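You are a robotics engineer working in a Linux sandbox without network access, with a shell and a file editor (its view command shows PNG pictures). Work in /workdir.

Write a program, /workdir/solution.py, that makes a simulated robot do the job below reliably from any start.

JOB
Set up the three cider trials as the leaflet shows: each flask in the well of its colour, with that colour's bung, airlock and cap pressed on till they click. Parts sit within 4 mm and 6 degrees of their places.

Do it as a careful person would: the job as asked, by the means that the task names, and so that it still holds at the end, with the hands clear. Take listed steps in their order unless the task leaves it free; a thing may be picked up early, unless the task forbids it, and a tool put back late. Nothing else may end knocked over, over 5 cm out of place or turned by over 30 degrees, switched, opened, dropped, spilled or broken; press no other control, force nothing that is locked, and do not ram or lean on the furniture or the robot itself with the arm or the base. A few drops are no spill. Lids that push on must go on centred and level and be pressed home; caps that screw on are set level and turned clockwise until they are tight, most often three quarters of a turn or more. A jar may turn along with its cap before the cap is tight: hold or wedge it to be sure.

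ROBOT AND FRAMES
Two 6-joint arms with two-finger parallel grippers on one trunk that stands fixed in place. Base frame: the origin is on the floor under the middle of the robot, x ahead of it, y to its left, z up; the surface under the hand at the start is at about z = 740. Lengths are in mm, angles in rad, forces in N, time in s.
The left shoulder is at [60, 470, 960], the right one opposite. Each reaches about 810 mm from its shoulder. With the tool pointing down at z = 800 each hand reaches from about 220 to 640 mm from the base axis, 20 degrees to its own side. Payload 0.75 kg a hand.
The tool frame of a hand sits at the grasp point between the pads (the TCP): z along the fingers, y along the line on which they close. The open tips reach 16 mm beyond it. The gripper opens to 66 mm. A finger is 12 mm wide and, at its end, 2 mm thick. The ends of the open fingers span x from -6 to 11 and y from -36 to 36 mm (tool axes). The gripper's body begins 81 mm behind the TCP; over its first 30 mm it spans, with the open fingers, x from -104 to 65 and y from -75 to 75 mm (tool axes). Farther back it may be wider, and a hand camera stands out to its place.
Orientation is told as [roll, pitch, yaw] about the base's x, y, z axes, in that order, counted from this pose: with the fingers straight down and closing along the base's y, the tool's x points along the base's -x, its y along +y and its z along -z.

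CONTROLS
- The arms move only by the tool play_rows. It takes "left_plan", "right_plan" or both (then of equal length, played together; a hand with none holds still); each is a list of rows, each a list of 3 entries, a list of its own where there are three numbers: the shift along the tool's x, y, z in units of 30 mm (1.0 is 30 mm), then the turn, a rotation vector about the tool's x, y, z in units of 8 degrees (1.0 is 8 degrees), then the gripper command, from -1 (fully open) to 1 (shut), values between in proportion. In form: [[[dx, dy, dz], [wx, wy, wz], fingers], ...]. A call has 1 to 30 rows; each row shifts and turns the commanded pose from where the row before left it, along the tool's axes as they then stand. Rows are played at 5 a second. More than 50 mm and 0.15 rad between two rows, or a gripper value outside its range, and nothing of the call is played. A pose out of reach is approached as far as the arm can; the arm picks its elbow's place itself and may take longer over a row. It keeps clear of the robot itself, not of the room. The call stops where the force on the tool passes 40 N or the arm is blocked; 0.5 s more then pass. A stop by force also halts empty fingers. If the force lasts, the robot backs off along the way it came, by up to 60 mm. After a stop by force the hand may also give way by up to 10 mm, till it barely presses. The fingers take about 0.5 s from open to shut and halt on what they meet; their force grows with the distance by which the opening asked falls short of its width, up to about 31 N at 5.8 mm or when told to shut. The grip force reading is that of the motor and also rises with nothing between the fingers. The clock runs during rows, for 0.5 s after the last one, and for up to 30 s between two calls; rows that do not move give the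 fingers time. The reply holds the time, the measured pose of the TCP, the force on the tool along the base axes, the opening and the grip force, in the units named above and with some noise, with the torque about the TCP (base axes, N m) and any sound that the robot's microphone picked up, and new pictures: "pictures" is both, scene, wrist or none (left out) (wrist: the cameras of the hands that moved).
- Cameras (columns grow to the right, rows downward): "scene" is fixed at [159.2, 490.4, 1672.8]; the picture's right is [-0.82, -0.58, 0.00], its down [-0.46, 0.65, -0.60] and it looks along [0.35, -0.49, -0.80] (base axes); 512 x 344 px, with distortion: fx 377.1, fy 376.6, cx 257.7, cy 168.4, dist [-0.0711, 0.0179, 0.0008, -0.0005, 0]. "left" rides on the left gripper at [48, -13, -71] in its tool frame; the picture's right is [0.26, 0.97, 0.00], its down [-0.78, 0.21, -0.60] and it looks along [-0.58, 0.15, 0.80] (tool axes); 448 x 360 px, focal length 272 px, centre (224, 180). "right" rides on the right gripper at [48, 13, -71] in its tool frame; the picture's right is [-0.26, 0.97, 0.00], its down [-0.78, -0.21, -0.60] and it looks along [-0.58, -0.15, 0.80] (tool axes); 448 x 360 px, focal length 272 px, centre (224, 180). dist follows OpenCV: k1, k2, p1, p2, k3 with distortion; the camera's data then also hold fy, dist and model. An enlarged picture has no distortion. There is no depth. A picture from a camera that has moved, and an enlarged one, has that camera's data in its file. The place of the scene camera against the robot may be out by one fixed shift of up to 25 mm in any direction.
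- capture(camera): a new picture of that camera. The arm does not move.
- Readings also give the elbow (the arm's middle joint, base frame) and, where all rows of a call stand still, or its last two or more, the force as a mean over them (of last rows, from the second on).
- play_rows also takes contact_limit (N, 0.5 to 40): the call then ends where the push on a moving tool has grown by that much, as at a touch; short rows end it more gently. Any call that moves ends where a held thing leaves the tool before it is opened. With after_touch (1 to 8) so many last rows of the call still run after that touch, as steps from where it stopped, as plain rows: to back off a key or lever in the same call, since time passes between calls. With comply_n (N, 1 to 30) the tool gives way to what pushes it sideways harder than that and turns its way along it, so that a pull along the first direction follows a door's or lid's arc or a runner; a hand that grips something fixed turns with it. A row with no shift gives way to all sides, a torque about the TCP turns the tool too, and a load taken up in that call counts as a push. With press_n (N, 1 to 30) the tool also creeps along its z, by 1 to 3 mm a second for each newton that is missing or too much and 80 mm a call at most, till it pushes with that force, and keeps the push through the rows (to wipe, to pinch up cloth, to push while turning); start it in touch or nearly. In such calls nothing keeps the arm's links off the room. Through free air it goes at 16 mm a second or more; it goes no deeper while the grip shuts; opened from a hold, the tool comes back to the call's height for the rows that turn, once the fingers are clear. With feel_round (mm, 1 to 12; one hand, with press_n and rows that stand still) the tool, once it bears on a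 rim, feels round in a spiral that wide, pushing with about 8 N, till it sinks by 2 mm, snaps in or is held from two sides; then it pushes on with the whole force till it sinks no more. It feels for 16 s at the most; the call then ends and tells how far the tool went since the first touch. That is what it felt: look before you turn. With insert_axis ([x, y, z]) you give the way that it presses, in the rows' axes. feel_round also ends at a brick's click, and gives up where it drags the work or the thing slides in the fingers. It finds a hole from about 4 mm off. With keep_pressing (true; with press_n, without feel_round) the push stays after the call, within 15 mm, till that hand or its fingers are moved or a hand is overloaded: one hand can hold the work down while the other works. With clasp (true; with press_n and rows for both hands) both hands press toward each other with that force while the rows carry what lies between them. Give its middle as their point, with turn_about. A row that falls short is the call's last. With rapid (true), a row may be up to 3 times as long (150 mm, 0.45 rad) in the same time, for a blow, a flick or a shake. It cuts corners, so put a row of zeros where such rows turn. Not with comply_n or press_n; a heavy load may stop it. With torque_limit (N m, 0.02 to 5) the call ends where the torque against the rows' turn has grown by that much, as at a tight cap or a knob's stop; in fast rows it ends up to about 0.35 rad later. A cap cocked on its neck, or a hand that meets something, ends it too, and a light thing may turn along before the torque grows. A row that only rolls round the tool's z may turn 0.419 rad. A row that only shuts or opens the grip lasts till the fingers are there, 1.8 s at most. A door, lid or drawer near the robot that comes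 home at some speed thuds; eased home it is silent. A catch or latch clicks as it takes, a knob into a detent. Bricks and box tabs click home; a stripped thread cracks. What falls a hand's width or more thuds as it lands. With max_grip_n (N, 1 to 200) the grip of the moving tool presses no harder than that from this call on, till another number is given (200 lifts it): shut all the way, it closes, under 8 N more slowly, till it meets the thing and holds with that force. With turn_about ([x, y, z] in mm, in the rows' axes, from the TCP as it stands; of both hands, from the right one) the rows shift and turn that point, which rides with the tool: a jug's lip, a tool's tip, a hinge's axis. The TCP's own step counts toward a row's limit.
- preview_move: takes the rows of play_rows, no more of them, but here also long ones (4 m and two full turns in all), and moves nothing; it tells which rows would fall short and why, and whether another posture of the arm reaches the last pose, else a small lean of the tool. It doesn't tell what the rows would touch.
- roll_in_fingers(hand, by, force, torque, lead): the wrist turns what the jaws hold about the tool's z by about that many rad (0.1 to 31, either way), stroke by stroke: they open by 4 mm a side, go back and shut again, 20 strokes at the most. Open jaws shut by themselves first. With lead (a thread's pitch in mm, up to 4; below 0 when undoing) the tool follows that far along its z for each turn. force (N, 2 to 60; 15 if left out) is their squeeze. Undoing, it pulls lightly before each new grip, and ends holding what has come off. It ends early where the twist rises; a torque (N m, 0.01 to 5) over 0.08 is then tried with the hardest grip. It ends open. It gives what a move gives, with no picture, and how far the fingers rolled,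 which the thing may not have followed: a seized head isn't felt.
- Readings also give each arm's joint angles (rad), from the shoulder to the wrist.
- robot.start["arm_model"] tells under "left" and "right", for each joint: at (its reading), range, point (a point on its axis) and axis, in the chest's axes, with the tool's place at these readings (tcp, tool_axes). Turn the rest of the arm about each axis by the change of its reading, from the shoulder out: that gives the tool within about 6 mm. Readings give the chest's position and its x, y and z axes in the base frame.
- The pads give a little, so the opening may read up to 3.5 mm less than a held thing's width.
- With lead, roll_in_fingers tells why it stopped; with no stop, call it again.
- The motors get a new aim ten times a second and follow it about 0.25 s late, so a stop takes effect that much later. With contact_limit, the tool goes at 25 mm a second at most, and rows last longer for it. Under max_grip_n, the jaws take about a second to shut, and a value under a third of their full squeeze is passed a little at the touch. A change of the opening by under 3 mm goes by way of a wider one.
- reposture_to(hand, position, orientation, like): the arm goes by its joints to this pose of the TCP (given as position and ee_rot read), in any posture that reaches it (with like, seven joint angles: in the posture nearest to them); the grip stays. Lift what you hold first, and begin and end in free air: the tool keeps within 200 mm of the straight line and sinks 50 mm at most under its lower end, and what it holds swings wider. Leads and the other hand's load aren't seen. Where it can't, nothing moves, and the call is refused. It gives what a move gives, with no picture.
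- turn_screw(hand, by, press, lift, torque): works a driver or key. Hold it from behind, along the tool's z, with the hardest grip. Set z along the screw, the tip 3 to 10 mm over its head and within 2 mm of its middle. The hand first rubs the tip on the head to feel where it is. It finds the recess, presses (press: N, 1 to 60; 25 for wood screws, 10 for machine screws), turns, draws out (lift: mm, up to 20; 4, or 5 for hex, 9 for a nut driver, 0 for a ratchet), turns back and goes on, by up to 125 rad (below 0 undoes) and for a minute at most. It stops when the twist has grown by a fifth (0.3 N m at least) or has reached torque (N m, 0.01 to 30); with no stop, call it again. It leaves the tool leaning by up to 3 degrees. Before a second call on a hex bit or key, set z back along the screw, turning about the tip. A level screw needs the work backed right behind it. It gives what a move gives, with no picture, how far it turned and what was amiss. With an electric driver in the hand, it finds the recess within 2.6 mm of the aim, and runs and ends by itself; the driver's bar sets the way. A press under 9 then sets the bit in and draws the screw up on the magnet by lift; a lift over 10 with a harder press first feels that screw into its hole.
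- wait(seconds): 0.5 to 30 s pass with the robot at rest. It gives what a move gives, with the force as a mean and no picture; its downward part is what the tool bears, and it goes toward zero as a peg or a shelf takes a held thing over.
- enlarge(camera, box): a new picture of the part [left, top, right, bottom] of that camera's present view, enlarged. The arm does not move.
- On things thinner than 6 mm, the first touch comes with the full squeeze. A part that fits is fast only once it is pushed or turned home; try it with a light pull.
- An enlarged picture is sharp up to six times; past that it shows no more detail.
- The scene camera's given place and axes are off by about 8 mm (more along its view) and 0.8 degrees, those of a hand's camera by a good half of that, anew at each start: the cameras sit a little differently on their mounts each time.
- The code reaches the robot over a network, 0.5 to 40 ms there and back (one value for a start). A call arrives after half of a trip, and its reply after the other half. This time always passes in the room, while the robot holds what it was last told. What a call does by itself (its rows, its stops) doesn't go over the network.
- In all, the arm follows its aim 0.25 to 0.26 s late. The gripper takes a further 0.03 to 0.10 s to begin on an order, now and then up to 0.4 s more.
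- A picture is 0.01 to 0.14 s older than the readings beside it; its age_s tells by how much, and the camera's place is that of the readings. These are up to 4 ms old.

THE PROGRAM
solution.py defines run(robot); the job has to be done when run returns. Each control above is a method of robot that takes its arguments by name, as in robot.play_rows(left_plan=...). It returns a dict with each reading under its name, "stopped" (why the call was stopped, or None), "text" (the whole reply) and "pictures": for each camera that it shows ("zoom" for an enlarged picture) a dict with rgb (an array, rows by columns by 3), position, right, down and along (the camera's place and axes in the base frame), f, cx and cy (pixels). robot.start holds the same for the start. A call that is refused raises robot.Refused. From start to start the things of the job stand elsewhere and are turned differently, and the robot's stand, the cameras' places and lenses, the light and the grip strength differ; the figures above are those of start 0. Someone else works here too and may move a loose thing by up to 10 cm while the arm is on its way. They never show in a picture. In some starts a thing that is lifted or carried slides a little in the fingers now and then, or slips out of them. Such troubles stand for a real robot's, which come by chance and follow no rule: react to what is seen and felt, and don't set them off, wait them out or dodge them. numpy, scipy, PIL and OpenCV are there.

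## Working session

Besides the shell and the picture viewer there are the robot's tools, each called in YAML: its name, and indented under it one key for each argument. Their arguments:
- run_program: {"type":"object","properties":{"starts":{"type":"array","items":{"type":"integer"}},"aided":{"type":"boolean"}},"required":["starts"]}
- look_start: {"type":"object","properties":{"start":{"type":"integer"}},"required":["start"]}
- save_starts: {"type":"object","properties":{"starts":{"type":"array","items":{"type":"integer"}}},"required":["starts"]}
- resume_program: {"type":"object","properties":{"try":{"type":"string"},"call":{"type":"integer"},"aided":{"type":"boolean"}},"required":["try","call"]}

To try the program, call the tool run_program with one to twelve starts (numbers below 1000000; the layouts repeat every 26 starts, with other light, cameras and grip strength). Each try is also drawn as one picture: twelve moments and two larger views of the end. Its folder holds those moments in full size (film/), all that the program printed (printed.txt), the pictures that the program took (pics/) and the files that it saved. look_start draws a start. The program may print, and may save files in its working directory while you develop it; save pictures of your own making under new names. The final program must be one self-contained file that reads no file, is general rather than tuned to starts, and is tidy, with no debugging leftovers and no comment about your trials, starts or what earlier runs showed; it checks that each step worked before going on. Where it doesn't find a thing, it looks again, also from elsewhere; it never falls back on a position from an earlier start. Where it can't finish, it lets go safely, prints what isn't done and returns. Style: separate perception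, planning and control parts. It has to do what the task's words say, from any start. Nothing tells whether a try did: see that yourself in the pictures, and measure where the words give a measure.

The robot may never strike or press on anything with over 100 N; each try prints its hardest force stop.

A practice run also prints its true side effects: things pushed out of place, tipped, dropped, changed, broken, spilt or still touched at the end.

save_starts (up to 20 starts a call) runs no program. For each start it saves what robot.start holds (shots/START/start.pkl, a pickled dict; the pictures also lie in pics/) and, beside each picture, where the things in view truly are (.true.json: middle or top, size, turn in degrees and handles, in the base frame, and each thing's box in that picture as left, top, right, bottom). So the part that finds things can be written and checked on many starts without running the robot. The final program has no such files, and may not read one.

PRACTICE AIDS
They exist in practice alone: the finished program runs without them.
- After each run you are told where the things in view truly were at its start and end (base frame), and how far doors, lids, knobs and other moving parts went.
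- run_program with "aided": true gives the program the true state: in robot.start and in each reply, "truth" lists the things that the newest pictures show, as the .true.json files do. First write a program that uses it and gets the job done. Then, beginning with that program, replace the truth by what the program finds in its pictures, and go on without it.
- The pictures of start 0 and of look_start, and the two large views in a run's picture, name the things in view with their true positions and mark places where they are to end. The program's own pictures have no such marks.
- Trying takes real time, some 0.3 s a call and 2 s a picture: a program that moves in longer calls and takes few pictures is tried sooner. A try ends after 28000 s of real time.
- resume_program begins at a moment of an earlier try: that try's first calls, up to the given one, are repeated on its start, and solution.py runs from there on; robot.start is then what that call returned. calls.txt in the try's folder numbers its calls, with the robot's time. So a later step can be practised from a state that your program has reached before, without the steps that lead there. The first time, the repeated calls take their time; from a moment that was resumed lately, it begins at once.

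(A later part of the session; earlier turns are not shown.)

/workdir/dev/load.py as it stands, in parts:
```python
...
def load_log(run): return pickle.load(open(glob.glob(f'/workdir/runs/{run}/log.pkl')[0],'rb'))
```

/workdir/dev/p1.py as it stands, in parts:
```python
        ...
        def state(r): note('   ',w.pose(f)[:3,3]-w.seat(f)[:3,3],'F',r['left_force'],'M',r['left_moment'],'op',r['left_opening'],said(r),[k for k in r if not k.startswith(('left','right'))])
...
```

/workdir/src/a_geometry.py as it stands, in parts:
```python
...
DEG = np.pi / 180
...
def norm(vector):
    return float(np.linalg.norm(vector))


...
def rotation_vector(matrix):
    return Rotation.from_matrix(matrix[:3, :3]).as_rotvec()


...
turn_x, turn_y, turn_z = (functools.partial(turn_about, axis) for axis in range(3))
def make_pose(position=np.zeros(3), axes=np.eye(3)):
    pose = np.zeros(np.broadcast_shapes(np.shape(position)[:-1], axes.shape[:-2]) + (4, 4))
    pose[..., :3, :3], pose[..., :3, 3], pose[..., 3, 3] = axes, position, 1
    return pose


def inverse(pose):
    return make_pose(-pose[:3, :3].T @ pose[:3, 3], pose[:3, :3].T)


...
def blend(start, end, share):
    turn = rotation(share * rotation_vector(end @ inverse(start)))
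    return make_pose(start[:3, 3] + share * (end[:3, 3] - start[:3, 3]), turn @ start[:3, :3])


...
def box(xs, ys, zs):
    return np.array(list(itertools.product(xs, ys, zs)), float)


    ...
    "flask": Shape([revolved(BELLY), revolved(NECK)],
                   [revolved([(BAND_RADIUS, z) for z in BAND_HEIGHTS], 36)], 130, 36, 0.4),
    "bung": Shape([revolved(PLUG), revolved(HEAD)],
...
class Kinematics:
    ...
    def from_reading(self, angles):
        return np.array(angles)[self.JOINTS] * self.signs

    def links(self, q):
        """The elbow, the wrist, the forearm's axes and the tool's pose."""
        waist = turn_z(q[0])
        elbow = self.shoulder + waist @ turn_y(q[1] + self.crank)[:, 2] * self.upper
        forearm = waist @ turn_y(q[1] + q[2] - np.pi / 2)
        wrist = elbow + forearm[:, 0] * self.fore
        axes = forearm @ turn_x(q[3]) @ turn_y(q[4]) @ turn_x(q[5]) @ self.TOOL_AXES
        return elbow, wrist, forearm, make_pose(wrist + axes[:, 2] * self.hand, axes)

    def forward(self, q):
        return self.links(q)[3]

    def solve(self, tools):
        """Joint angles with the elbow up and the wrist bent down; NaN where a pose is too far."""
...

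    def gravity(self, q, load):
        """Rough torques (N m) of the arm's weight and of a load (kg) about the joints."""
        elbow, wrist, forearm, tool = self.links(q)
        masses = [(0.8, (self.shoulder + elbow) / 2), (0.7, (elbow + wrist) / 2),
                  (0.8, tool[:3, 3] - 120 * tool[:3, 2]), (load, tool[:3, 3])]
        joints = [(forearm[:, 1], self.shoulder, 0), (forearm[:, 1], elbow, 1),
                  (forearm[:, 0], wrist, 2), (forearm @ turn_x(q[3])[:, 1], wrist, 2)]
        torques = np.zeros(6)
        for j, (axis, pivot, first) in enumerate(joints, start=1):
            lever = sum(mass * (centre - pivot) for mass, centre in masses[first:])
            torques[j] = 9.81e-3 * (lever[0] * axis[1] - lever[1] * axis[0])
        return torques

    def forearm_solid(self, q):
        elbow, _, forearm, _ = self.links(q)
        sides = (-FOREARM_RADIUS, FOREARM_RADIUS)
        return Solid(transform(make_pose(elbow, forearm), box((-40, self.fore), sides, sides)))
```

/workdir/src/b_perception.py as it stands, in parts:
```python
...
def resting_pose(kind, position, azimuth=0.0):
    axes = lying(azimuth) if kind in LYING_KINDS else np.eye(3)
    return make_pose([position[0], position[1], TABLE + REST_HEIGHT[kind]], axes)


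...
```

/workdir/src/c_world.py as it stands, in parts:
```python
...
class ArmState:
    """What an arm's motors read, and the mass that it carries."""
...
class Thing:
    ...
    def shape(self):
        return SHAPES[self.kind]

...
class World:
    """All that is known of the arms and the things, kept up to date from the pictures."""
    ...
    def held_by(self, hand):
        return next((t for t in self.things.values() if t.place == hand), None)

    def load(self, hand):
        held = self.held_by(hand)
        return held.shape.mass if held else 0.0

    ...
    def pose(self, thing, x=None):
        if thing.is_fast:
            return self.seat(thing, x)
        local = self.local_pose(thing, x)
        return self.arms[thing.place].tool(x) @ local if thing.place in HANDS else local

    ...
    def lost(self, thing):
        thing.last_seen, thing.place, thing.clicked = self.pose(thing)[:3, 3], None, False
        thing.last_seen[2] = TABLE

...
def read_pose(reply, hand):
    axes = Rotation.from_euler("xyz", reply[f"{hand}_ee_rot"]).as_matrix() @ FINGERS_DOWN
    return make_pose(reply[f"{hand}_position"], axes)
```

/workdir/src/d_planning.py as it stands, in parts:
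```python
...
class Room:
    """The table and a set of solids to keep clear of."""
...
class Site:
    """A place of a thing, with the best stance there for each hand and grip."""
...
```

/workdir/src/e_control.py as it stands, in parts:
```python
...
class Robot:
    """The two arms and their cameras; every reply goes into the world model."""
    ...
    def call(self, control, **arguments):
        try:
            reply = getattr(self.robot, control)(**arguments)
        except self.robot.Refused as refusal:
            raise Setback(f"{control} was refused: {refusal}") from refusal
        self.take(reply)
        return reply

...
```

```bash
cd /workdir && for f in quant quant2 quant3 fric4 sim0 p6 cl cache lay surv load; do echo "--- $f"; cat dev/$f.py; done; python dev/lay.py
```

```text
--- quant
exec(open('/workdir/dev/load.py').read())
def eul(R): return Rotation.from_matrix(R@FINGERS_DOWN).as_euler('xyz')
def rot(e): return Rotation.from_euler('xyz',e).as_matrix()@FINGERS_DOWN
def quant(T,mode):
    if mode==0: return T
    if mode==1: return make_pose(T[:3,3],rot(eul(T[:3,:3]).round(2)))
    if mode==2: return make_pose(T[:3,3].round(),rot(eul(T[:3,:3]).round(2)))
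def series(log,h,T0,mode,state=False):
    st=log[0][2]; k=Kinematics(st['arm_model'][h],np.array(st['chest position'])); T=T0; out=[]; q=k.solve(read_pose(st,h))
    for i,(name,a,r) in enumerate(log):
        if h+'_position' not in r: continue
        q0=q; q=k.solve(read_pose(r,h))
        if name=='play_rows' and h+'_plan' in a:
            if r['stopped']: break
            cs=[k.solve(quant(T,mode))]
            for d,w,g in a[h+'_plan']: T=T@make_pose(np.array(d)*30,rotation(np.array(w)*8*DEG)); cs.append(k.solve(quant(T,mode)))
            if state: T=quant(T,mode)
            out.append(dict(i=i,cs=np.array(cs),c=cs[-1],q0=q0,q=q,g=k.gravity(q,0),grip=r[h+'_gripper_force'],t=r['clock'],F=np.array(r[h+'_force']),M=np.array(r[h+'_moment'])))
    return out
if __name__=='__main__':
  for run in ('013_start4','013_start1','013_start7','013_start14'):
    log=load_log(run)
    for h in HANDS:
        P=read_pose(log[0][2],h)
        for name,T0 in (('meas',P),('zero',make_pose(P[:3,3]+[0,0,5],FINGERS_DOWN))):
          for mode,state in ((0,0),(1,0),(1,1)):
            S=[s for s in series(log,h,T0,mode,state) if s['grip']<10]
            res=[]
            for j in (3,4,5):
                d=[(np.clip((b['q']-b['q0'])[j]*200,-1,1)-np.clip((a['q']-a['q0'])[j]*200,-1,1),(b['c']-b['q']-a['c']+a['q'])[j]*1e3,b['g'][j]-a['g'][j]) for a,b in zip(S,S[1:]) if b['i']-a['i']<4]
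                d=np.array(d); A=d[:,[0,2]]; co=np.linalg.lstsq(A,d[:,1],rcond=None)[0]; res.append(np.median(np.abs(A@co-d[:,1])))
            print(run,h,name,mode,state,len(S),np.array(res))
--- quant2
exec(open('/workdir/dev/quant.py').read().split("if __name__")[0])
def ortho(a,b,i,j):
    a=a/norm(a); b=b-a*(a@b); b/=norm(b); M=np.zeros((3,3)); M[:,i]=a; M[:,j]=b; k=3-i-j; M[:,k]=np.cross(M[:,(k+1)%3],M[:,(k+2)%3]); return M
def svd(M): u,_,v=np.linalg.svd(M); return u@v
H={'none':lambda R:R,'eul':lambda R:rot(eul(R).round(2)),
 'quat':lambda R:Rotation.from_quat(Rotation.from_matrix(R).as_quat().round(2)).as_matrix(),
 'zy':lambda R:ortho(R[:,2].round(2),R[:,1].round(2),2,1),'zx':lambda R:ortho(R[:,2].round(2),R[:,0].round(2),2,0),
 'xy':lambda R:ortho(R[:,0].round(2),R[:,1].round(2),0,1),
 'svd':lambda R:svd(R.round(2)),'rv':lambda R:rotation(rotation_vector(R).round(2)),'rv0':lambda R:rotation(rotation_vector(R@FINGERS_DOWN).round(2))@FINGERS_DOWN}
def quant(T,mode): return make_pose(T[:3,3],H[mode](T[:3,:3]))
if __name__=='__main__':
  for run in ('013_start4','013_start14'):
    log=load_log(run)
    for h in HANDS:
        P=read_pose(log[0][2],h)
        for name,T0 in (('meas',P),('zero',make_pose(P[:3,3]+[0,0,5],FINGERS_DOWN))):
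          print(run,h,name,end=' ')
          for mode in H:
            S=[s for s in series(log,h,T0,mode) if s['grip']<10]
            res=[]
            for j in (3,4,5):
                d=[(np.clip((b['q']-b['q0'])[j]*200,-1,1)-np.clip((a['q']-a['q0'])[j]*200,-1,1),(b['c']-b['q']-a['c']+a['q'])[j]*1e3,b['g'][j]-a['g'][j]) for a,b in zip(S,S[1:]) if b['i']-a['i']<4]
                d=np.array(d); A=d[:,[0,2]]; co=np.linalg.lstsq(A,d[:,1],rcond=None)[0]; res.append(np.mean(np.abs(A@co-d[:,1])))
            print(mode,f'{np.mean(res):.1f}',end=' ')
          print()
--- quant3
exec(open('/workdir/dev/load.py').read())
out=pickle.load(open('runs/018_start14/ramp.pkl','rb')); print(out[0][1])
for i,(a,b) in enumerate(zip(out,out[1:])):
    w=rotation_vector(b[1]@inverse(a[1]))*1e3
    if b[0]=='z' and norm(w)>2.5: print(i,'base',w.round(),'tool',(a[1][:3,:3].T@w).round(),'eul',((Rotation.from_matrix(b[1][:3,:3]@FINGERS_DOWN).as_euler('xyz')-Rotation.from_matrix(a[1][:3,:3]@FINGERS_DOWN).as_euler('xyz'))*1e3).round(),((np.array(b[2])-a[2])*1e3).round()[[0,1,3,4,5,6]],(b[1]-a[1])[:3,3].round(1))
print(np.array([(b[1]-a[1])[:3,3] for a,b in zip(out,out[1:]) if b[0]=='p']).T.round(1))
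--- fric4
exec(open('/workdir/dev/load.py').read())
from scipy.optimize import least_squares
def series(log,h):
    st=log[0][2]; k=Kinematics(st['arm_model'][h],np.array(st['chest position'])); q=k.solve(read_pose(st,h)); T=k.forward(q-Arm.OWN_SAG*k.gravity(q,0)); out=[]; seg=0; flask=False
    for i,(name,a,r) in enumerate(log):
        if h+'_position' not in r: continue
        q0=q; q=k.solve(read_pose(r,h))
        if name=='play_rows' and h+'_plan' in a:
            if r['stopped']: T=k.forward(q-Arm.OWN_SAG*k.gravity(q,0)); seg+=1; continue
            cs=[k.solve(T)]
            for d,w,g in a[h+'_plan']: T=T@make_pose(np.array(d)*30,rotation(np.array(w)*8*DEG)); cs.append(k.solve(T))
            cs=np.array(cs); Fz=r[h+'_force'][2]; op=r[h+'_opening']
            flask=33<op<37 and r[h+'_gripper_force']>10 and (flask or Fz<-5.5)
            if Fz>3.2 or (flask and Fz>-2) or len(a[h+'_plan'])==1: continue
            d=cs[-1]-cs[max(-5,-len(cs))]
            out.append(dict(i=i,seg=seg,lag=(cs[-1]-q)*1e3,q=q,dq=q-q0,d=d,g=k.gravity(q,0),gl=(k.gravity(q,1)-k.gravity(q,0))*flask*0.5))
    return out
P=[]
for run in sys.argv[1:]:
    log=load_log(run)
    for h in HANDS:
        S=series(log,h); P+=[(a,b) for a,b in zip(S,S[1:]) if a['seg']==b['seg'] and b['i']-a['i']<9 and np.abs(a['q']-b['q']).max()<0.35]
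for j in range(6):
    A,y=[],[]
    for a,b in P:
        if all(abs(x['dq'][j])>0.005 and x['d'][j]*x['dq'][j]>0 and abs(x['d'][j])>0.004 for x in (a,b)):
            f=lambda x:np.array([1,abs(x['g'][j]),x['gl'][j]*np.sign(x['g'][j]),0,0])*np.sign(x['dq'][j])-np.array([0,0,0,x['g'][j],x['gl'][j]])
            A.append(f(b)-f(a)); y.append((b['lag']-a['lag'])[j])
    A,y=np.array(A),np.array(y)
    r=least_squares(lambda c:np.append(A@c-y,c*0.02),np.zeros(5),loss='soft_l1',f_scale=3)
    sd=np.sqrt(np.diag(np.linalg.inv(A.T@A+1e-4*np.eye(5))))*1.5*np.median(np.abs(A@r.x-y))
    print(j,len(y),'w0,w/g,w/load,sag,loadsag',r.x,'+-',sd,'res',np.median(np.abs(A@r.x-y)).round(1))
--- sim0
# kinematic stand-in for the robot: no pictures worth the name, only to shake out errors in the code
exec(open('/workdir/dev/load.py').read()); exec(open('/workdir/dev/rec.py').read())
log=load_log('007_start0'); st=log[0][2]
class F:
    Refused=ValueError
    def __init__(s): s.start=st; s.T={h:read_pose(st,h) for h in HANDS}; s.k={h:Kinematics(st['arm_model'][h],np.array(st['chest position'])) for h in HANDS}; s.n=0
    def play_rows(s,**k):
        r=dict(stopped=None,text='')
        for h in HANDS:
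            for d,w,g in k.get(h+'_plan',[]): s.T[h]=s.T[h]@make_pose(np.array(d)*30,rotation(np.array(w)*8*DEG)); s.n+=1
            r[h+'_position']=s.T[h][:3,3]; r[h+'_ee_rot']=Rotation.from_matrix(s.T[h][:3,:3]@FINGERS_DOWN).as_euler('xyz'); q=np.zeros(7); q[Kinematics.JOINTS]=s.k[h].solve(s.T[h])*s.k[h].signs
            r[h+'_joint angles']=q; r[h+'_opening']=66; r[h+'_force']=[0,0,0]
        return r
    def capture(s,camera): print(camera,s.T[camera][:3,3],s.T[camera][:3,2],s.n,time.time()-t0); return dict(pictures=st['pictures'])
    def enlarge(s,camera,box): return dict(pictures={'zoom':st['pictures'][camera]})
t0=time.time(); Skills(F()).survey()
--- p6
def run(robot):
    global REC
    REC=robot=Recorder(robot)
    try:
        A=open('/workdir/dev/arg.txt').read().split()
        sk,cp=resume(robot,f'/workdir/runs/{"009" if A[0]=="bung" else "012"}_start14/cp_{A[0]}.pkl'); w=sk.world
        f=w.things[A[0],'green']; arm=sk.arms[f.place]; h=f.place
        d=SEAT_DEPTH[f.kind]
        for r,az in [(1.5,0),(2,135),(2.5,45),(2.5,225),(3,315),(3,135),(4,45),(4,225),(5,315)]:
            o=turn_z(az*DEG)[:,0]*r
            arm.slide(shifted(sk.over_seat(f,d+8),o)); w.may_have_slid(f,1,DEG); w.may_have_shifted('green'); sk.glance(f)
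            arm.settle(shifted(sk.over_seat(f,d+3),o),w.local_pose(f)[:3,3],0.7,2.5,3)
            s=[f'{w.off_seat(f).round(1)}']
            for hh,p in ((d,0),(d-2,0),(d-4,0),(d-4,2)):
                if w.off_seat(f)[2]<d-3.5 or f.clicked: break
                arm.slide(shifted(sk.over_seat(f,hh),o),pace=6,push=p); s.append(f'{w.off_seat(f).round(1)} F{arm.force.round()}')
            w.may_have_slid(f,1,DEG); w.may_have_shifted('green'); sk.glance(f)
            note('TRY',r,az,' > '.join(s),'seen',w.off_seat(f).round(1),f.clicked)
            if f.clicked: break
            arm.slide(shifted(arm.model.tool(),UP*15))
    except Exception: import traceback; note(traceback.format_exc())
    finally: robot.save()
--- cl
exec(open('/workdir/dev/surv.py').read().split("if __name__")[0])
CACHE=pickle.load(open('/workdir/dev/cache.pkl','rb'))
def cached(run):
    c=CACHE[run]; w=World(c['start']); Robot(Fake(c['start']),w); n=len(c['x']); w.estimate.x[:n]=c['x']; w.estimate.cov[:n,:n]=c['cov']; w.leaflet=None if c['leaflet'] is None else Solid(c['leaflet'])
    for h,g in c['gains'].items(): w.arms[h].gains=g
    for col,b in c['wells'].items(): t=w.things['well',col]; t.base,t.place=b,'stack'
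    return w,[Picture(h,d,{k:ArmState(q,o,w.arms[k].kinematics.gravity(q,0)) for k,(q,o) in s.items()}) for h,d,s in c['pics']],c['truth']
--- cache
# caches calibrated worlds (wells, leaflet) with their survey pictures
exec(open('/workdir/dev/surv.py').read().split("if __name__")[0])
out={}
for d in sorted(glob.glob('/workdir/runs/007_start*')+glob.glob('/workdir/runs/013_start*')):
    run=os.path.basename(d); world,pics,truth=survey_from(run)
    wells=[t for t in world.things.values() if t.kind=='well']
    world.review(pics*2,wells); world.locate_leaflet(pics)
    for w in world.known('well'): w.place='stack'
    log=load_log(run); first={}
    for n,k,r in log[:40]:
        for t in r.get('truth') or []: first.setdefault(t['name'],t)
    out[run]=dict(start=log[0][2],x=world.estimate.x,cov=world.estimate.cov,leaflet=world.leaflet and world.leaflet.corners,gains={h:a.gains for h,a in world.arms.items()},
       wells={t.colour:t.base for t in world.known('well')},pics=[(p.hand,dict(f=p.focal,cx=p.centre[0],cy=p.centre[1],rgb=p.rgb),{h:(s.q,s.opening) for h,s in p.states.items()}) for p in pics],truth=first)
pickle.dump(out,open('/workdir/dev/cache.pkl','wb'))
--- lay
import json
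for s in range(26):
    t={}
    for c in ['scene','left','right']:
        for x in json.load(open(f'shots/{s}/pics/000_{c}.true.json'))['things']: t[x['name']]=x
    print(s,' '.join(f"{''.join(w[:2] for w in n.split())}:{x['centre'][0]:.0f},{x['centre'][1]:.0f}"+(f"@{x['yaw']:.0f}" if 'airlock' in n else '')+(f"T{x['tilt']}" if (x['tilt']!=0)!=(n.endswith('airlock')) else '') for n,x in t.items()))
--- surv
exec(open('/workdir/dev/load.py').read())
class Fake:
    def __init__(s,start): s.start=start
def survey_from(run):
    log=load_log(run); world=World(log[0][2]); bot=Robot(Fake(log[0][2]),world); raw=[]; truth={}
    for name,k,r in log:
        bot.take(r)
        for t in r.get('truth') or []: truth[t['name']]=t
        if name=='capture' and len(raw)<14: raw.append((k['camera'],r['pictures'][k['camera']],{h:world.arms[h].state for h in HANDS}))
        if len(raw)==14: break
    pics=[Picture(c,d,st) for c,d,st in raw]
    for h in HANDS: world.calibrate_camera([p for p in pics if p.hand==h])
    return world,pics,truth
def errors(world,truth):
    out=[]
    for n,t in truth.items():
        if n not in NAMES: continue
        th=world.things[NAMES[n]]
        if not th.place: out.append(f'{th}:MISSING'); continue
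        P=world.pose(th); c=transform(P,UP*th.shape.height/2); e=c-t['centre']; s=f'{th.colour[0]}{th.kind[0]}:{np.hypot(*e[:2]):.0f}'
        if th.kind=='airlock': s+=f'@{(azimuth_of(P[:3,2])/DEG-t["yaw"]+90+180)%360-180:.0f}'
        out.append(s)
    return ' '.join(out)
def draw(world,pic,k=1):
    im=cv2.resize(pic.rgb,None,fx=k,fy=k,interpolation=cv2.INTER_CUBIC); cam=world.arms[pic.hand].camera()
    for th in world.known():
        P=world.pose(th)
        if (P[:3,3]-cam[:3,3])@cam[:3,2]<30: continue
        pts,_,ok=outline(th.kind,P,pic,cam,world.scene_for(th,pic.hand))
        for (u,v),o in zip(pic.project(cam,transform(P,pts))*k,ok):
            if 0<=u<im.shape[1] and 0<=v<im.shape[0]: im[int(v),int(u)]=(255,255,0) if o else (255,0,255)
    for f in finger_frames(world.arms[pic.hand].state.opening):
        for u,v in pic.project(world.arms[pic.hand].mount(),transform(f,FINGER_END))*k: cv2.circle(im,(int(u),int(v)),1,(0,255,255))
    for sol in world.furniture():
        if np.all((sol.corners-cam[:3,3])@cam[:3,2]>20):
            px=pic.project(cam,sol.corners)*k; cv2.polylines(im,[px[hull_order(px)].astype(np.int32)],True,(0,255,255))
    return im
def sheet(ims,cols,path):
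    ims=ims+[ims[0]*0]*(-len(ims)%cols)
    cv2.imwrite(path,np.vstack([np.hstack(ims[i:i+cols]) for i in range(0,len(ims),cols)])[...,::-1])
if __name__=='__main__':
  for run in sys.argv[1:]:
    t0=time.time(); world,pics,truth=survey_from(run+'/' if 0 else run); ims=[]
    wells=[t for t in world.things.values() if t.kind=='well']
    for things in (wells,wells,None):
        if things is None:
            world.locate_leaflet(pics)
        for p in pics:
            world.recall(p.states); world.observe(p,things)
            if things is None: ims.append(draw(world,p))
    print(run,f'{time.time()-t0:.0f}s',errors(world,truth))
    pickle.dump((world,truth),open(f'/workdir/dev/w_{run}.pkl','wb'))
    if 0: print('   wells',[world.pose(w)[:3,3].round(1).tolist() for w in world.known('well')],truth.get('cider trial leaflet',{}).get('centre'),truth.get('cider trial leaflet',{}).get('yaw'))
    if 0: c=world.leaflet.corners; print('   leaflet',c[:4].mean(0),azimuth_of(c[0]-c[1])/DEG,norm(c[0]-c[1]))
    sheet(ims,4,f'/workdir/dev/sv_{run}.png')
--- load
import glob,pickle,sys,json,time,os
for _p in sorted(glob.glob('/workdir/src/[a-z]_*.py')): exec(compile(open(_p).read(),_p,'exec'))
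np.set_printoptions(suppress=True,precision=2,linewidth=200)
NAMES={'sweet cider flask':('flask','red'),'sharp cider flask':('flask','green'),'bitter cider flask':('flask','blue'),'airlock stand':('stand','wood')}
for _k in ('bung','airlock','cap'):
    for _c in COLOURS: NAMES[f'{_c} {_k}']=(_k,_c)
def load_log(run): return pickle.load(open(glob.glob(f'/workdir/runs/{run}/log.pkl')[0],'rb'))
0 swcifl:560,-334 shcifl:594,-478 bicifl:342,-168 rebu:450,134 reai:630,-28@-24 reca:445,226 grbu:520,319 grai:531,203@92 grca:608,412 blbu:436,-121 blai:313,217@124 blca:659,92 aist:645,235@-90
1 swcifl:617,-402 shcifl:327,19 bicifl:373,-252 rebu:680,307 reai:310,165@-50 reca:512,452 grbu:512,231 grai:460,315@125 grca:332,260 blbu:577,152 blai:274,366@152 blca:414,215 citrle:728,-70 aist:595,285@-90
2 swcifl:611,-418 shcifl:453,-497 bicifl:590,-212 rebu:494,375 reai:616,33@-3 reca:536,318 grbu:396,301 grai:502,131@-119 grca:282,-15 blbu:381,-16 blai:614,-100@27 blca:378,-169 citrle:800,-45 aist:595,185@-90
3 swcifl:430,-224 shcifl:570,-335 bicifl:549,-156 rebu:314,177 reai:315,383@101 reca:432,571 grbu:752,340 grai:617,89@67 grca:295,281 blbu:380,463 blai:501,376@165 blca:340,104 aist:595,385@-90
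4 swcifl:349,-163 shcifl:613,-277 bicifl:400,-296 rebu:655,227 reai:418,286@101 reca:455,357 grbu:292,31 grai:636,424@-10 grca:534,441 blbu:321,97 blai:603,340@-141 blca:381,82 aist:586,281@-90
5 swcifl:463,-381 shcifl:629,-411 bicifl:590,-198 rebu:514,130 reai:608,42@-65 reca:241,-60 grbu:635,314 grai:446,107@21 grca:612,-88 blbu:382,226 blai:465,210@-175 blca:672,179 aist:595,185@-90 citrle:791,-93
6 swcifl:485,-373 shcifl:649,-330 bicifl:403,-116 rebu:426,-10 reai:552,201@39 reca:536,258 grbu:456,216 grai:668,-44@-61 grca:474,369 blbu:334,15 blai:368,252@-67 blca:660,422
7 swcifl:375,-391 shcifl:574,-529 bicifl:580,-366 rebu:463,144 reai:625,-13@121 reca:480,371 grbu:282,91 grai:575,81@-90 grca:690,167 blbu:527,308 blai:728,307@25 blca:391,-132 aist:595,185@-90
8 swcifl:408,-212 shcifl:379,-49 bicifl:659,42 rebu:391,399 reai:534,497@-31 reca:597,616 grbu:617,184 grai:289,434@-168 grca:420,184 blbu:713,219 blai:743,498@56 blca:511,398
9 swcifl:480,-355 shcifl:674,-284 bicifl:304,-97 rebu:589,141 reai:584,30@-41 reca:507,325 grbu:393,434 grai:392,101@47 grca:350,23 blbu:347,281 blai:640,25@-14 blca:569,69
10 swcifl:539,-274 shcifl:487,-404 bicifl:330,-98 rebu:402,422 reai:617,-102@53 reca:511,265 grai:463,414@170 grca:233,46 blbu:400,238 blai:712,287@86 blca:683,391 aist:595,285@-90
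11 swcifl:385,-230 shcifl:588,-400 bicifl:647,-280 rebu:729,264 reai:621,92@17 reca:373,204 grbu:751,383 grai:433,348@-29 grca:492,254 blbu:306,98 blai:356,21@115 blca:370,-52 aist:645,235@-90
12 swcifl:435,-357 shcifl:523,-619 bicifl:602,-405 rebu:451,103 reai:743,238@156 reca:474,235 grbu:546,186 grai:626,10@-137 grca:328,89 blbu:365,-78 blai:544,24@173T0 blca:432,-104
13 swcifl:413,-323 shcifl:451,-552 bicifl:556,-499 rebu:533,110 reai:327,72@-146 reca:476,277 grbu:652,-138 grai:622,242@-48 grca:417,-186 blbu:449,59 blai:400,-44@71 blca:347,-133
14 swcifl:370,-194 shcifl:608,-291 bicifl:446,-402 rebu:399,273 reai:438,192@174 reca:380,343 grbu:617,147 grai:684,305@170 grca:316,-26 blbu:279,275 blai:484,331@-179 blca:386,-46 aist:595,285@-90
15 swcifl:435,-247 shcifl:273,0 bicifl:604,-125 rebu:663,326 reai:501,225@-7 reca:423,376 grbu:412,445 grai:684,402@123 grca:256,228 blbu:456,311 blai:542,327@-122 blca:350,164 aist:595,285@-90 citrle:771,18
16 swcifl:304,-305 shcifl:665,-594 bicifl:410,-510 rebu:455,233 reai:694,100@-22 reca:380,-42 grbu:529,-13 grai:382,59@-12 grca:320,-139 blbu:294,98 blai:596,-56@152 blca:577,-193 aist:595,85@-90 citrle:716,-263
17 swcifl:462,-233 shcifl:349,18 bicifl:754,-203 rebu:765,382 reai:491,381@31 reca:308,523 grbu:289,220 grai:606,568@-170 grca:513,514 blbu:596,144 blai:402,205@-3 blca:365,439 aist:595,385@-90
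18 swcifl:606,-394 shcifl:380,-407 bicifl:328,-241 rebu:613,72 reai:615,-142@-166 reca:385,118 grbu:461,427 grai:476,326@79 grca:272,385 blbu:495,244 blai:359,219@124 blca:682,403 aist:595,285@-90 citrle:777,89
19 swcifl:310,-230 shcifl:575,-337 bicifl:589,-210 rebu:393,446 reai:352,286@-2 reca:398,99 grbu:533,471 grai:648,432@-124 grca:411,312 blbu:344,40 blai:307,120@10 blca:727,327 aist:595,285@-90
20 swcifl:369,-165 shcifl:448,-446 bicifl:634,-317 rebu:565,222 reai:682,56@-130 reca:474,358 grbu:405,10 grai:328,172@-130 grca:424,-60 blbu:469,204 blai:654,109@112 blca:435,97 aist:646,245@-90
21 swcifl:558,-350 shcifl:298,-50 bicifl:607,-216 rebu:329,85 reai:355,114@71 reca:483,296 grbu:692,429 grai:372,298@-106 grca:703,322 blbu:522,414 blca:637,77 aist:595,285@-90
22 swcifl:392,-398 shcifl:670,-395 bicifl:598,-248 rebu:430,186 reai:415,-24@169 reca:477,328 grbu:459,123 grai:714,178@98 grca:446,243 blbu:340,263 blai:333,1@118 blca:387,-179 aist:595,185@-90
23 swcifl:386,-253 shcifl:550,-355 bicifl:393,-136 rebu:284,59 reai:375,424@-27 reca:455,248 grbu:524,299 grai:635,-44@-13 grca:477,431 blbu:712,273 blai:223,149@28 blca:370,-31
24 swcifl:579,-410 shcifl:606,-237 bicifl:350,-298 rebu:355,-148 reai:349,104@-119 reca:290,240 grbu:478,225 grai:682,184@135 grca:476,349 blbu:499,120 blai:569,302@168 blca:344,14 aist:595,135@-90
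25 swcifl:454,-276 shcifl:548,-400 bicifl:342,-16 rebu:408,275 reai:350,490@-49 reca:304,141 grbu:511,343 grai:686,382@-165 grca:491,259 blbu:380,364 blai:545,509@-28 blca:390,89 aist:595,285@-90 citrle:756,-104
```

```bash
cd /workdir && cp -r src /workdir/dev/src_bak1 && python - <<'EOF'
import re
p='src/a_geometry.py'; s=open(p).read()
old=s[s.index('    def links(self, q):'):s.index('    def forward(self, q):')]
new='''    def links(self, q):
        """The elbow, the wrist, the forearm's axes and the tool's pose."""
        waist = turn_z(q[..., 0])
        elbow = self.shoulder + (waist @ turn_y(q[..., 1] + self.crank))[..., 2] * self.upper
        forearm = waist @ turn_y(q[..., 1] + q[..., 2] - np.pi / 2)
        wrist = elbow + forearm[..., 0] * self.fore
        axes = forearm @ turn_x(q[..., 3]) @ turn_y(q[..., 4]) @ turn_x(q[..., 5]) @ self.TOOL_AXES
        return elbow, wrist, forearm, make_pose(wrist + axes[..., 2] * self.hand, axes)

'''
s=s.replace(old,new)
old=s[s.index('    def gravity(self, q, load):'):s.index('    def forearm_solid')]
new='''    def gravity(self, q, load):
        """Rough torques (N m) of the arm's weight and of a load (kg) about the joints."""
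        elbow, wrist, forearm, tool = self.links(q)
        masses = [(0.8, (self.shoulder + elbow) / 2), (0.7, (elbow + wrist) / 2),
                  (0.8, tool[..., :3, 3] - 120 * tool[..., :3, 2]), (load, tool[..., :3, 3])]
        joints = [(forearm[..., 1], self.shoulder, 0), (forearm[..., 1], elbow, 1),
                  (forearm[..., 0], wrist, 2), ((forearm @ turn_x(q[..., 3]))[..., 1], wrist, 2)]
        torques = np.zeros(q.shape)
        for j, (axis, pivot, first) in enumerate(joints, start=1):
            lever = sum(mass * (centre - pivot) for mass, centre in masses[first:])
            torques[..., j] = 9.81e-3 * (lever[..., 0] * axis[..., 1] - lever[..., 1] * axis[..., 0])
        return torques

'''
s=s.replace(old,new).replace('130, 36, 0.4)','130, 36, 0.5)')
open(p,'w').write(s)
EOF
cat > dev/t9.py <<'EOF'
exec(open('/workdir/dev/load.py').read())
st=load_log('007_start0')[0][2]; w=World(st); Robot(type('F',(),dict(start=st)),w)
k=w.arms['right'].kinematics; print(k.upper,k.fore,k.hand,k.shoulder,k.crank,k.low,k.high)
for r in range(500,800,20):
    s=Site(w,'flask',resting_pose('flask',(60+r,-470)),Room([]))
    q=s.postures['right']; ok=np.isfinite(s.costs['right']); T=np.where(ok,k.gravity(q,0.5)[...,1],np.inf).min(axis=1)
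    print(r,T.round(1))
EOF
python dev/t9.py; grep -l blocked runs/*/notes.txt; grep -n -B12 -A6 "blocked" runs/013_start*/notes.txt | grep -v close | cut -c1-200 | grep -B10 -A4 "arm was" | head -60
```

```text
305.8727513198912 300.00726657866136 199.7517208937135 [  59.9 -470.1  960. ] 0.19573106377945532 [-2.95 -1.72  0.46 -2.    0.22 -2.95] [2.95 1.12 3.01 2.   2.1  2.95]
500 [9.6 9.6 9.4 9.1 8.9 8.7 8.5 8.4 8.3 8.2 8.2 8.1 8.2]
520 [10.1 10.   9.8  9.6  9.3  9.1  9.   8.8  8.7  8.6  8.5  8.5  8.6]
540 [10.5 10.4 10.2 10.   9.8  9.6  9.4  9.2  9.1  9.   8.9  8.9  9. ]
560 [10.9 10.9 10.6 10.4 10.2 10.   9.8  9.6  9.5  9.4  9.3  9.3  9.4]
580 [11.4 11.3 11.1 10.8 10.6 10.4 10.2 10.   9.9  9.8  9.7  9.6  9.7]
600 [ inf  inf 11.5 11.3 11.  10.8 10.6 10.5 10.3 10.2 10.1 10.  10.1]
620 [ inf  inf  inf 11.7 11.5 11.3 11.1 10.9 10.7 10.6 10.5 10.4 10.5]
640 [ inf  inf  inf  inf 11.9 11.7 11.5 11.3 11.1 11.  10.9 10.8 10.8]
660 [ inf  inf  inf  inf  inf 12.1 11.9 11.7 11.5 11.4 11.3 11.2 11.2]
680 [ inf  inf  inf  inf  inf  inf 12.3 12.1 12.  11.8 11.7 11.6 11.6]
700 [ inf  inf  inf  inf  inf  inf  inf  inf 12.4 12.2 12.1 12.  12. ]
720 [ inf  inf  inf  inf  inf  inf  inf  inf  inf 12.6 12.5 12.4 12.4]
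740 [ inf  inf  inf  inf  inf  inf  inf  inf  inf  inf 12.9 12.8 12.7]
760 [inf inf inf inf inf inf inf inf inf inf inf inf inf]
780 [inf inf inf inf inf inf inf inf inf inf inf inf inf]
runs/013_start4/notes.txt
runs/013_start4/notes.txt-176-take red flask left cost 0.34 open 66 at [ 351. -163.  740.] z [ 0.22 -0.53 -0.82]
runs/013_start4/notes.txt-177-[219] open left 66 -> 65.9
runs/013_start4/notes.txt-178-[220] travel left n=2 to [ 353. -165.  902.] z [ 0.22 -0.53 -0.82] off [1.7  0.1  1.42] [-0.34  0.16  0.27]
runs/013_start4/notes.txt-179-[221] slide left off [ 0.39 -0.5  -2.33] [ 0.23 -0.22 -0.39] F [-0.2  1.9  0.8] 
runs/013_start4/notes.txt-180-[222] slide left off [ 0.18  0.65 -4.19] [ 0.23 -0.22 -0.29] F [0.  0.7 1. ] 
runs/013_start4/notes.txt-181-[223] slide left off [-0.99  0.96 -2.37] [0.38 0.54 0.35] F [-2.2  3.3  0.4] 
runs/013_start4/notes.txt-182-[224] slide left off [ 0.3  -0.75 -0.58] [-0.15 -0.01  0.17] F [ 2.4 -5.1 -1. ] 
runs/013_start4/notes.txt-183-[225] open left 0 -> 34.4
runs/013_start4/notes.txt-184-[226] slide left off [ -1.34   0.76 -14.91] [ 0.91  0.58 -0.18] F [-0.3 -2.2 -7.3] 
runs/013_start4/notes.txt-185-put_home red flask cost 0.62 open 66 z [ 0.46 -0.35 -0.82]
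runs/013_start4/notes.txt:186:[227] heard None stopped stopped in row 6 (left hand): the arm was blocked; the commanded pose is now the measured one
runs/013_start4/notes.txt:187:[227] SETBACK in put_home: the left hand was stopped: stopped in row 6 (left hand): the arm was blocked; the commanded pose is now the measured one
runs/013_start4/notes.txt-188-[228] slide left off [-8.57 -5.18 -4.26] [ 0.27  0.24 -0.57] F [-5.   8.1 -5.3] 
runs/013_start4/notes.txt-189-[229] open right 66 -> 66.0
runs/013_start4/notes.txt-190-=== install red flask t=526s
runs/013_start4/notes.txt-191-CHECKPOINT 229_red_flask after call 229
runs/013_start4/notes.txt-192-set_down red flask at [ 330. -120.  740.]
runs/013_start4/notes.txt-193-[230] travel left n=1 to [ 325. -121.  857.] z [ 0.19 -0.49 -0.85] off [ -6.06   0.24 -42.92] [ 3.13  1.62 -0.83]
runs/013_start4/notes.txt:194:[231] heard None stopped stopped in row 3 (left hand): the arm was blocked; the commanded pose is now the measured one
runs/013_start4/notes.txt:195:[231] SETBACK in set_down: the left hand was stopped: stopped in row 3 (left hand): the arm was blocked; the commanded pose is now the measured one
runs/013_start4/notes.txt-196-set_down red flask at [ 330. -120.  740.]
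runs/013_start4/notes.txt-197-[232] travel left n=1 to [ 329. -118.  879.] z [ 0.2  -0.5  -0.84] off [ -2.13   3.53 -21.07] [ 1.92  1.09 -0.2 ]
runs/013_start4/notes.txt-198-[233] slide left off [ 0.93 -0.4   5.24] [-0.07 -0.29  0.06] F [ 0.9 -0.8 -3.9] 
runs/013_start4/notes.txt-199-[234] slide left off [0.39 0.76 2.21] [-0.41 -0.36  0.01] F [ 0.3 -0.8 -3.8] 
--
runs/013_start4/notes.txt-714-  File "solution.py", line 1952, in watch
runs/013_start4/notes.txt-715-    self.sight_held(watcher, pair)
runs/013_start4/notes.txt-716-    ~~~~~~~~~~~~~~~^^^^^^^^^^^^^^^
runs/013_start4/notes.txt-717-  File "solution.py", line 1936, in sight_held
runs/013_start4/notes.txt-719-    ~~~~~~~~~~~~~~~~~^^^^^^^^^^^^^^^^^^^^^^^^^
runs/013_start4/notes.txt-720-  File "solution.py", line 2172, in g
runs/013_start4/notes.txt-721-    r=f(s,*a,**k); note(f'[{len(REC.log)-1}]',fmt(s,r,*a,**k)); return r
runs/013_start4/notes.txt-722-                                              ~~~^^^^^^^^^^^^
runs/013_start4/notes.txt-723-TypeError: <lambda>() got an unexpected keyword argument 'margin'
runs/013_start4/notes.txt-724-
runs/013_start4/notes.txt:725:END 1357s cpu 259s 680 calls; 227:the left hand was stopped: stopped in row 6 (left hand): the arm was blocked; the commanded pose is now the measured one | relay rf | 23
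```

```bash
cd /workdir && python - <<'EOF'
import json
for s in (12,4):
  for c in ['scene','left','right']:
    d=json.load(open(f'shots/{s}/pics/000_{c}.true.json'))
    for x in d['things']:
        if x['name'] in('blue airlock','airlock stand'): print(s,c,x)
EOF
python - <<'EOF'
import cv2,numpy as np
a=cv2.imread('/workdir/shots/12/pics/000_scene.png'); b=cv2.imread('/workdir/shots/12/pics/000_left.png');c=cv2.imread('/workdir/shots/12/pics/000_right.png')
a=cv2.resize(a,None,fx=2,fy=2,interpolation=cv2.INTER_CUBIC)
bc=np.vstack([b,c]); a=np.pad(a,((0,720-a.shape[0]),(0,0),(0,0)))
cv2.imwrite('/workdir/dev/m.png',np.hstack([a,bc]))
EOF
ls runs
```

```text
12 scene {'name': 'blue airlock', 'centre': [544.0, 24.0, 784.0], 'size': [32.0, 31.0, 76.0], 'yaw': 173.0, 'tilt': 0, 'foot_top_z': [746.0, 822.0], 'box': [262, 171, 272, 191]}
12 left {'name': 'blue airlock', 'centre': [544.0, 24.0, 784.0], 'size': [32.0, 31.0, 76.0], 'yaw': 173.0, 'tilt': 0, 'foot_top_z': [746.0, 822.0]}
12 right {'name': 'blue airlock', 'centre': [544.0, 24.0, 784.0], 'size': [32.0, 31.0, 76.0], 'yaw': 173.0, 'tilt': 0, 'foot_top_z': [746.0, 822.0]}
4 scene {'name': 'blue airlock', 'centre': [603.0, 340.0, 776.0], 'size': [32.0, 31.0, 76.0], 'yaw': -141.0, 'tilt': 90, 'foot_top_z': [755.0, 797.0], 'box': [219, 140, 236, 146]}
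4 scene {'name': 'airlock stand', 'centre': [586.0, 281.0, 750.0], 'size': [170.0, 52.0, 20.0], 'yaw': -90.0, 'tilt': 0, 'foot_top_z': [740.0, 760.0], 'box': [218, 144, 252, 166]}
4 left {'name': 'blue airlock', 'centre': [603.0, 340.0, 776.0], 'size': [32.0, 31.0, 76.0], 'yaw': -141.0, 'tilt': 90, 'foot_top_z': [755.0, 797.0], 'box': [234, 195, 280, 220]}
4 left {'name': 'airlock stand', 'centre': [586.0, 281.0, 750.0], 'size': [170.0, 52.0, 20.0], 'yaw': -90.0, 'tilt': 0, 'foot_top_z': [740.0, 760.0], 'box': [171, 160, 277, 209]}
4 right {'name': 'blue airlock', 'centre': [603.0, 340.0, 776.0], 'size': [32.0, 31.0, 76.0], 'yaw': -141.0, 'tilt': 90, 'foot_top_z': [755.0, 797.0]}
4 right {'name': 'airlock stand', 'centre': [586.0, 281.0, 750.0], 'size': [170.0, 52.0, 20.0], 'yaw': -90.0, 'tilt': 0, 'foot_top_z': [740.0, 760.0]}
002_start1
004_start14
005_start0
006_start0
007_start0
007_start12
007_start13
007_start16
007_start17
007_start2
007_start20
007_start23
007_start3
007_start5
007_start8
007_start9
008_start14
009_start14
010_start14
011_start14
012_start14
013_start1
013_start14
013_start4
013_start7
014_start14
015_start14
016_start14
017_start14
018_start14
```

View /workdir/dev/m.png

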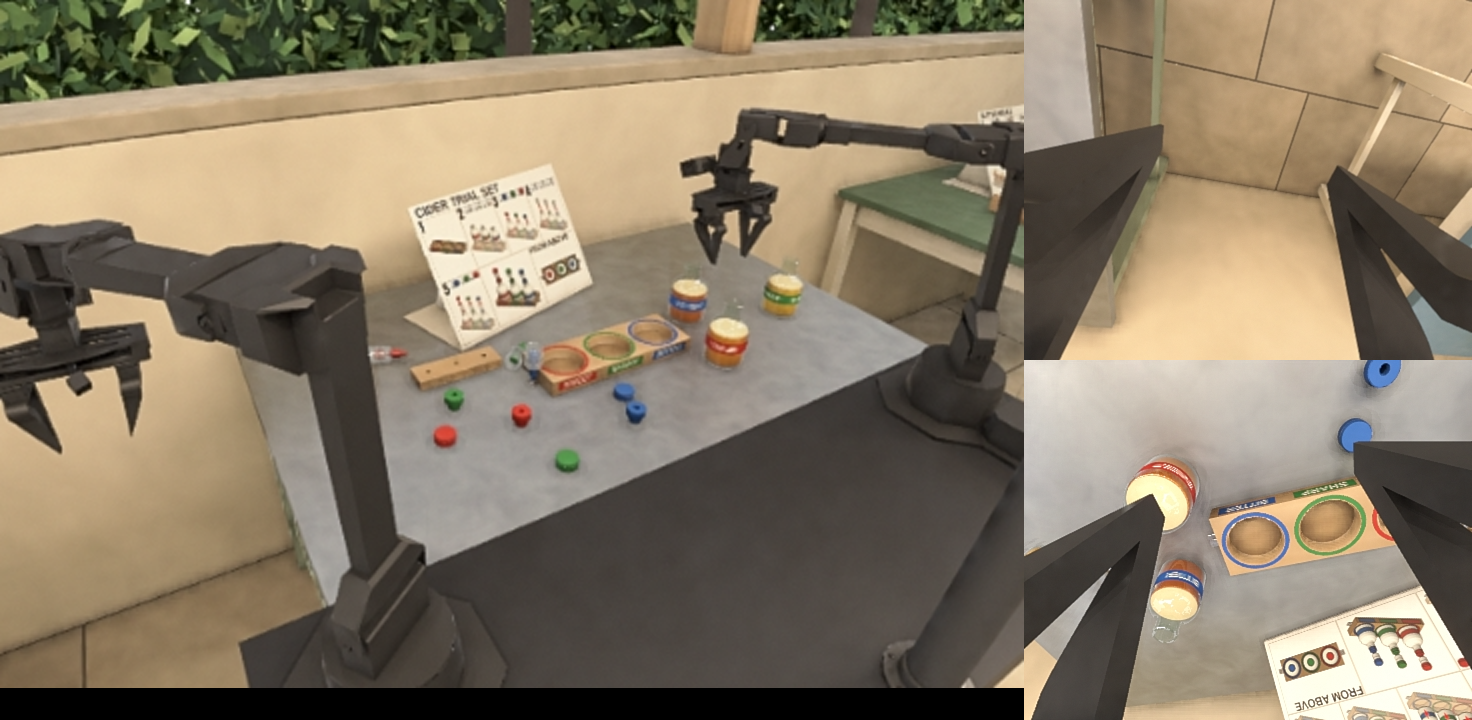

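```bash
cd /workdir && python - <<'EOF'
p='src/e_control.py'; s=open(p).read()
new='''# ======================================================================================
# Control
# ======================================================================================

class Setback(Exception):
    """A step did not work out; it may be tried again."""


class Arm:
    """Moves one arm. Its aim, the commanded posture, runs ahead of the joints by their sag and friction."""

    OWN_SAG = np.array([0, 3.6, 1.5, 28, 5.9, 0]) * 1e-3
    LOAD_SAG = np.array([0, 4.7, 6.0, 60, 19, 0]) * 1e-3
    FRICTION = np.array([4.5, 1.3, 3.3, 1.3, 1.5, 4.0]) * 1e-3
    FRICTION_PER_TORQUE = np.array([0, 1.6, 0.7, 0, 0, 0]) * 1e-3
    WHOLE_STEPS = box(range(-11, 12), range(-11, 12), range(-28, 29))

    def __init__(self, robot, hand):
        self.robot, self.world, self.hand = robot, robot.world, hand
        self.model = self.world.arms[hand]
        self.kinematics = self.model.kinematics
        self.aim, self.borne, self.fingers = None, 0.0, -1.0

    @property
    def q(self):
        return self.model.state.q

    @property
    def opening(self):
        return self.model.state.opening

    def take(self, reply):
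        q = self.kinematics.solve(read_pose(reply, self.hand))
        rough = self.kinematics.from_reading(reply[f"{self.hand}_joint angles"])
        if not np.abs(q - rough).max() < 0.03:
            q = rough
        if self.aim is None:
            self.aim = self.aim_at_rest(q, 0.0)
        self.model.take(ArmState(q, reply[f"{self.hand}_opening"], self.kinematics.gravity(q, self.borne)))

    # ---- the joints' softness

    def aim_at_rest(self, q, load):
        """The aim that would hold the posture if there were no friction."""
        own = self.kinematics.gravity(q, 0.0)
        return q - self.OWN_SAG * own - self.LOAD_SAG * (self.kinematics.gravity(q, load) - own)

    def friction(self, q, load):
        """How far the aim must run ahead of each joint before that moves."""
        return self.FRICTION + self.FRICTION_PER_TORQUE * np.abs(self.kinematics.gravity(q, load))

    def lag(self):
        return self.aim - self.aim_at_rest(self.q, self.borne)

    def assume_free(self):
        """In free air the lag is within the friction; any more is an error of the model, and is dropped."""
        lag, friction = self.lag(), self.friction(self.q, self.borne)
        self.aim = self.aim - lag + lag.clip(-friction, friction)

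    # ---- rows

    def row(self, step=np.eye(4)):
        return [(step[:3, 3] / 30).tolist(), (rotation_vector(step) / (8 * DEG)).tolist(), self.fingers]

    def play(self, aims):
        """Plays rows through the aims, and notes if a held thing is gone."""
        poses, rows = self.kinematics.forward(np.array([self.aim, *aims])), []
        for before, after in zip(poses, poses[1:]):
            step = inverse(before) @ after
            parts = int(max(norm(step[:3, 3]) / 48, norm(rotation_vector(step)) / 0.145)) + 1
            stations = [blend(before, after, share) for share in np.linspace(0, 1, parts + 1)]
            rows += [self.row(inverse(a) @ b) for a, b in zip(stations, stations[1:])]
        rows.append(self.row())
        for part in np.array_split(np.arange(len(rows)), -(-len(rows) // 30)):
            reply = self.robot.call("play_rows", **{f"{self.hand}_plan": [rows[i] for i in part]}, pictures="none")
            held = self.world.held_by(self.hand)
            if reply["stopped"]:
                self.aim = self.q
            if held and self.opening < 5:
                self.world.lost(held)
                raise Setback(f"the {held} slipped out of the fingers")
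            if reply["stopped"]:
                raise Setback(f"the {self.hand} hand was stopped: {reply['stopped']}")
        self.aim = np.array([self.aim, *aims])[-1]

    def follow(self, path, push=None):
        """Goes through joint readings in free air, or in touch while bearing down with the push."""
        if push is None:
            self.assume_free()
        self.borne = self.world.load(self.hand) - (push or 0) / 9.81
        lag, aims = self.lag() if push is None else self.aim * 0, []
        for before, q in zip([self.q, *path], path):
            friction = self.friction(q, self.borne)
            lag = np.clip(lag + 6 * (q - before), -friction, friction)
            aims.append(self.aim_at_rest(q, self.borne) + lag)
        self.play(aims)
'''
print(new[:10])
EOF
```

```text
# ========
```

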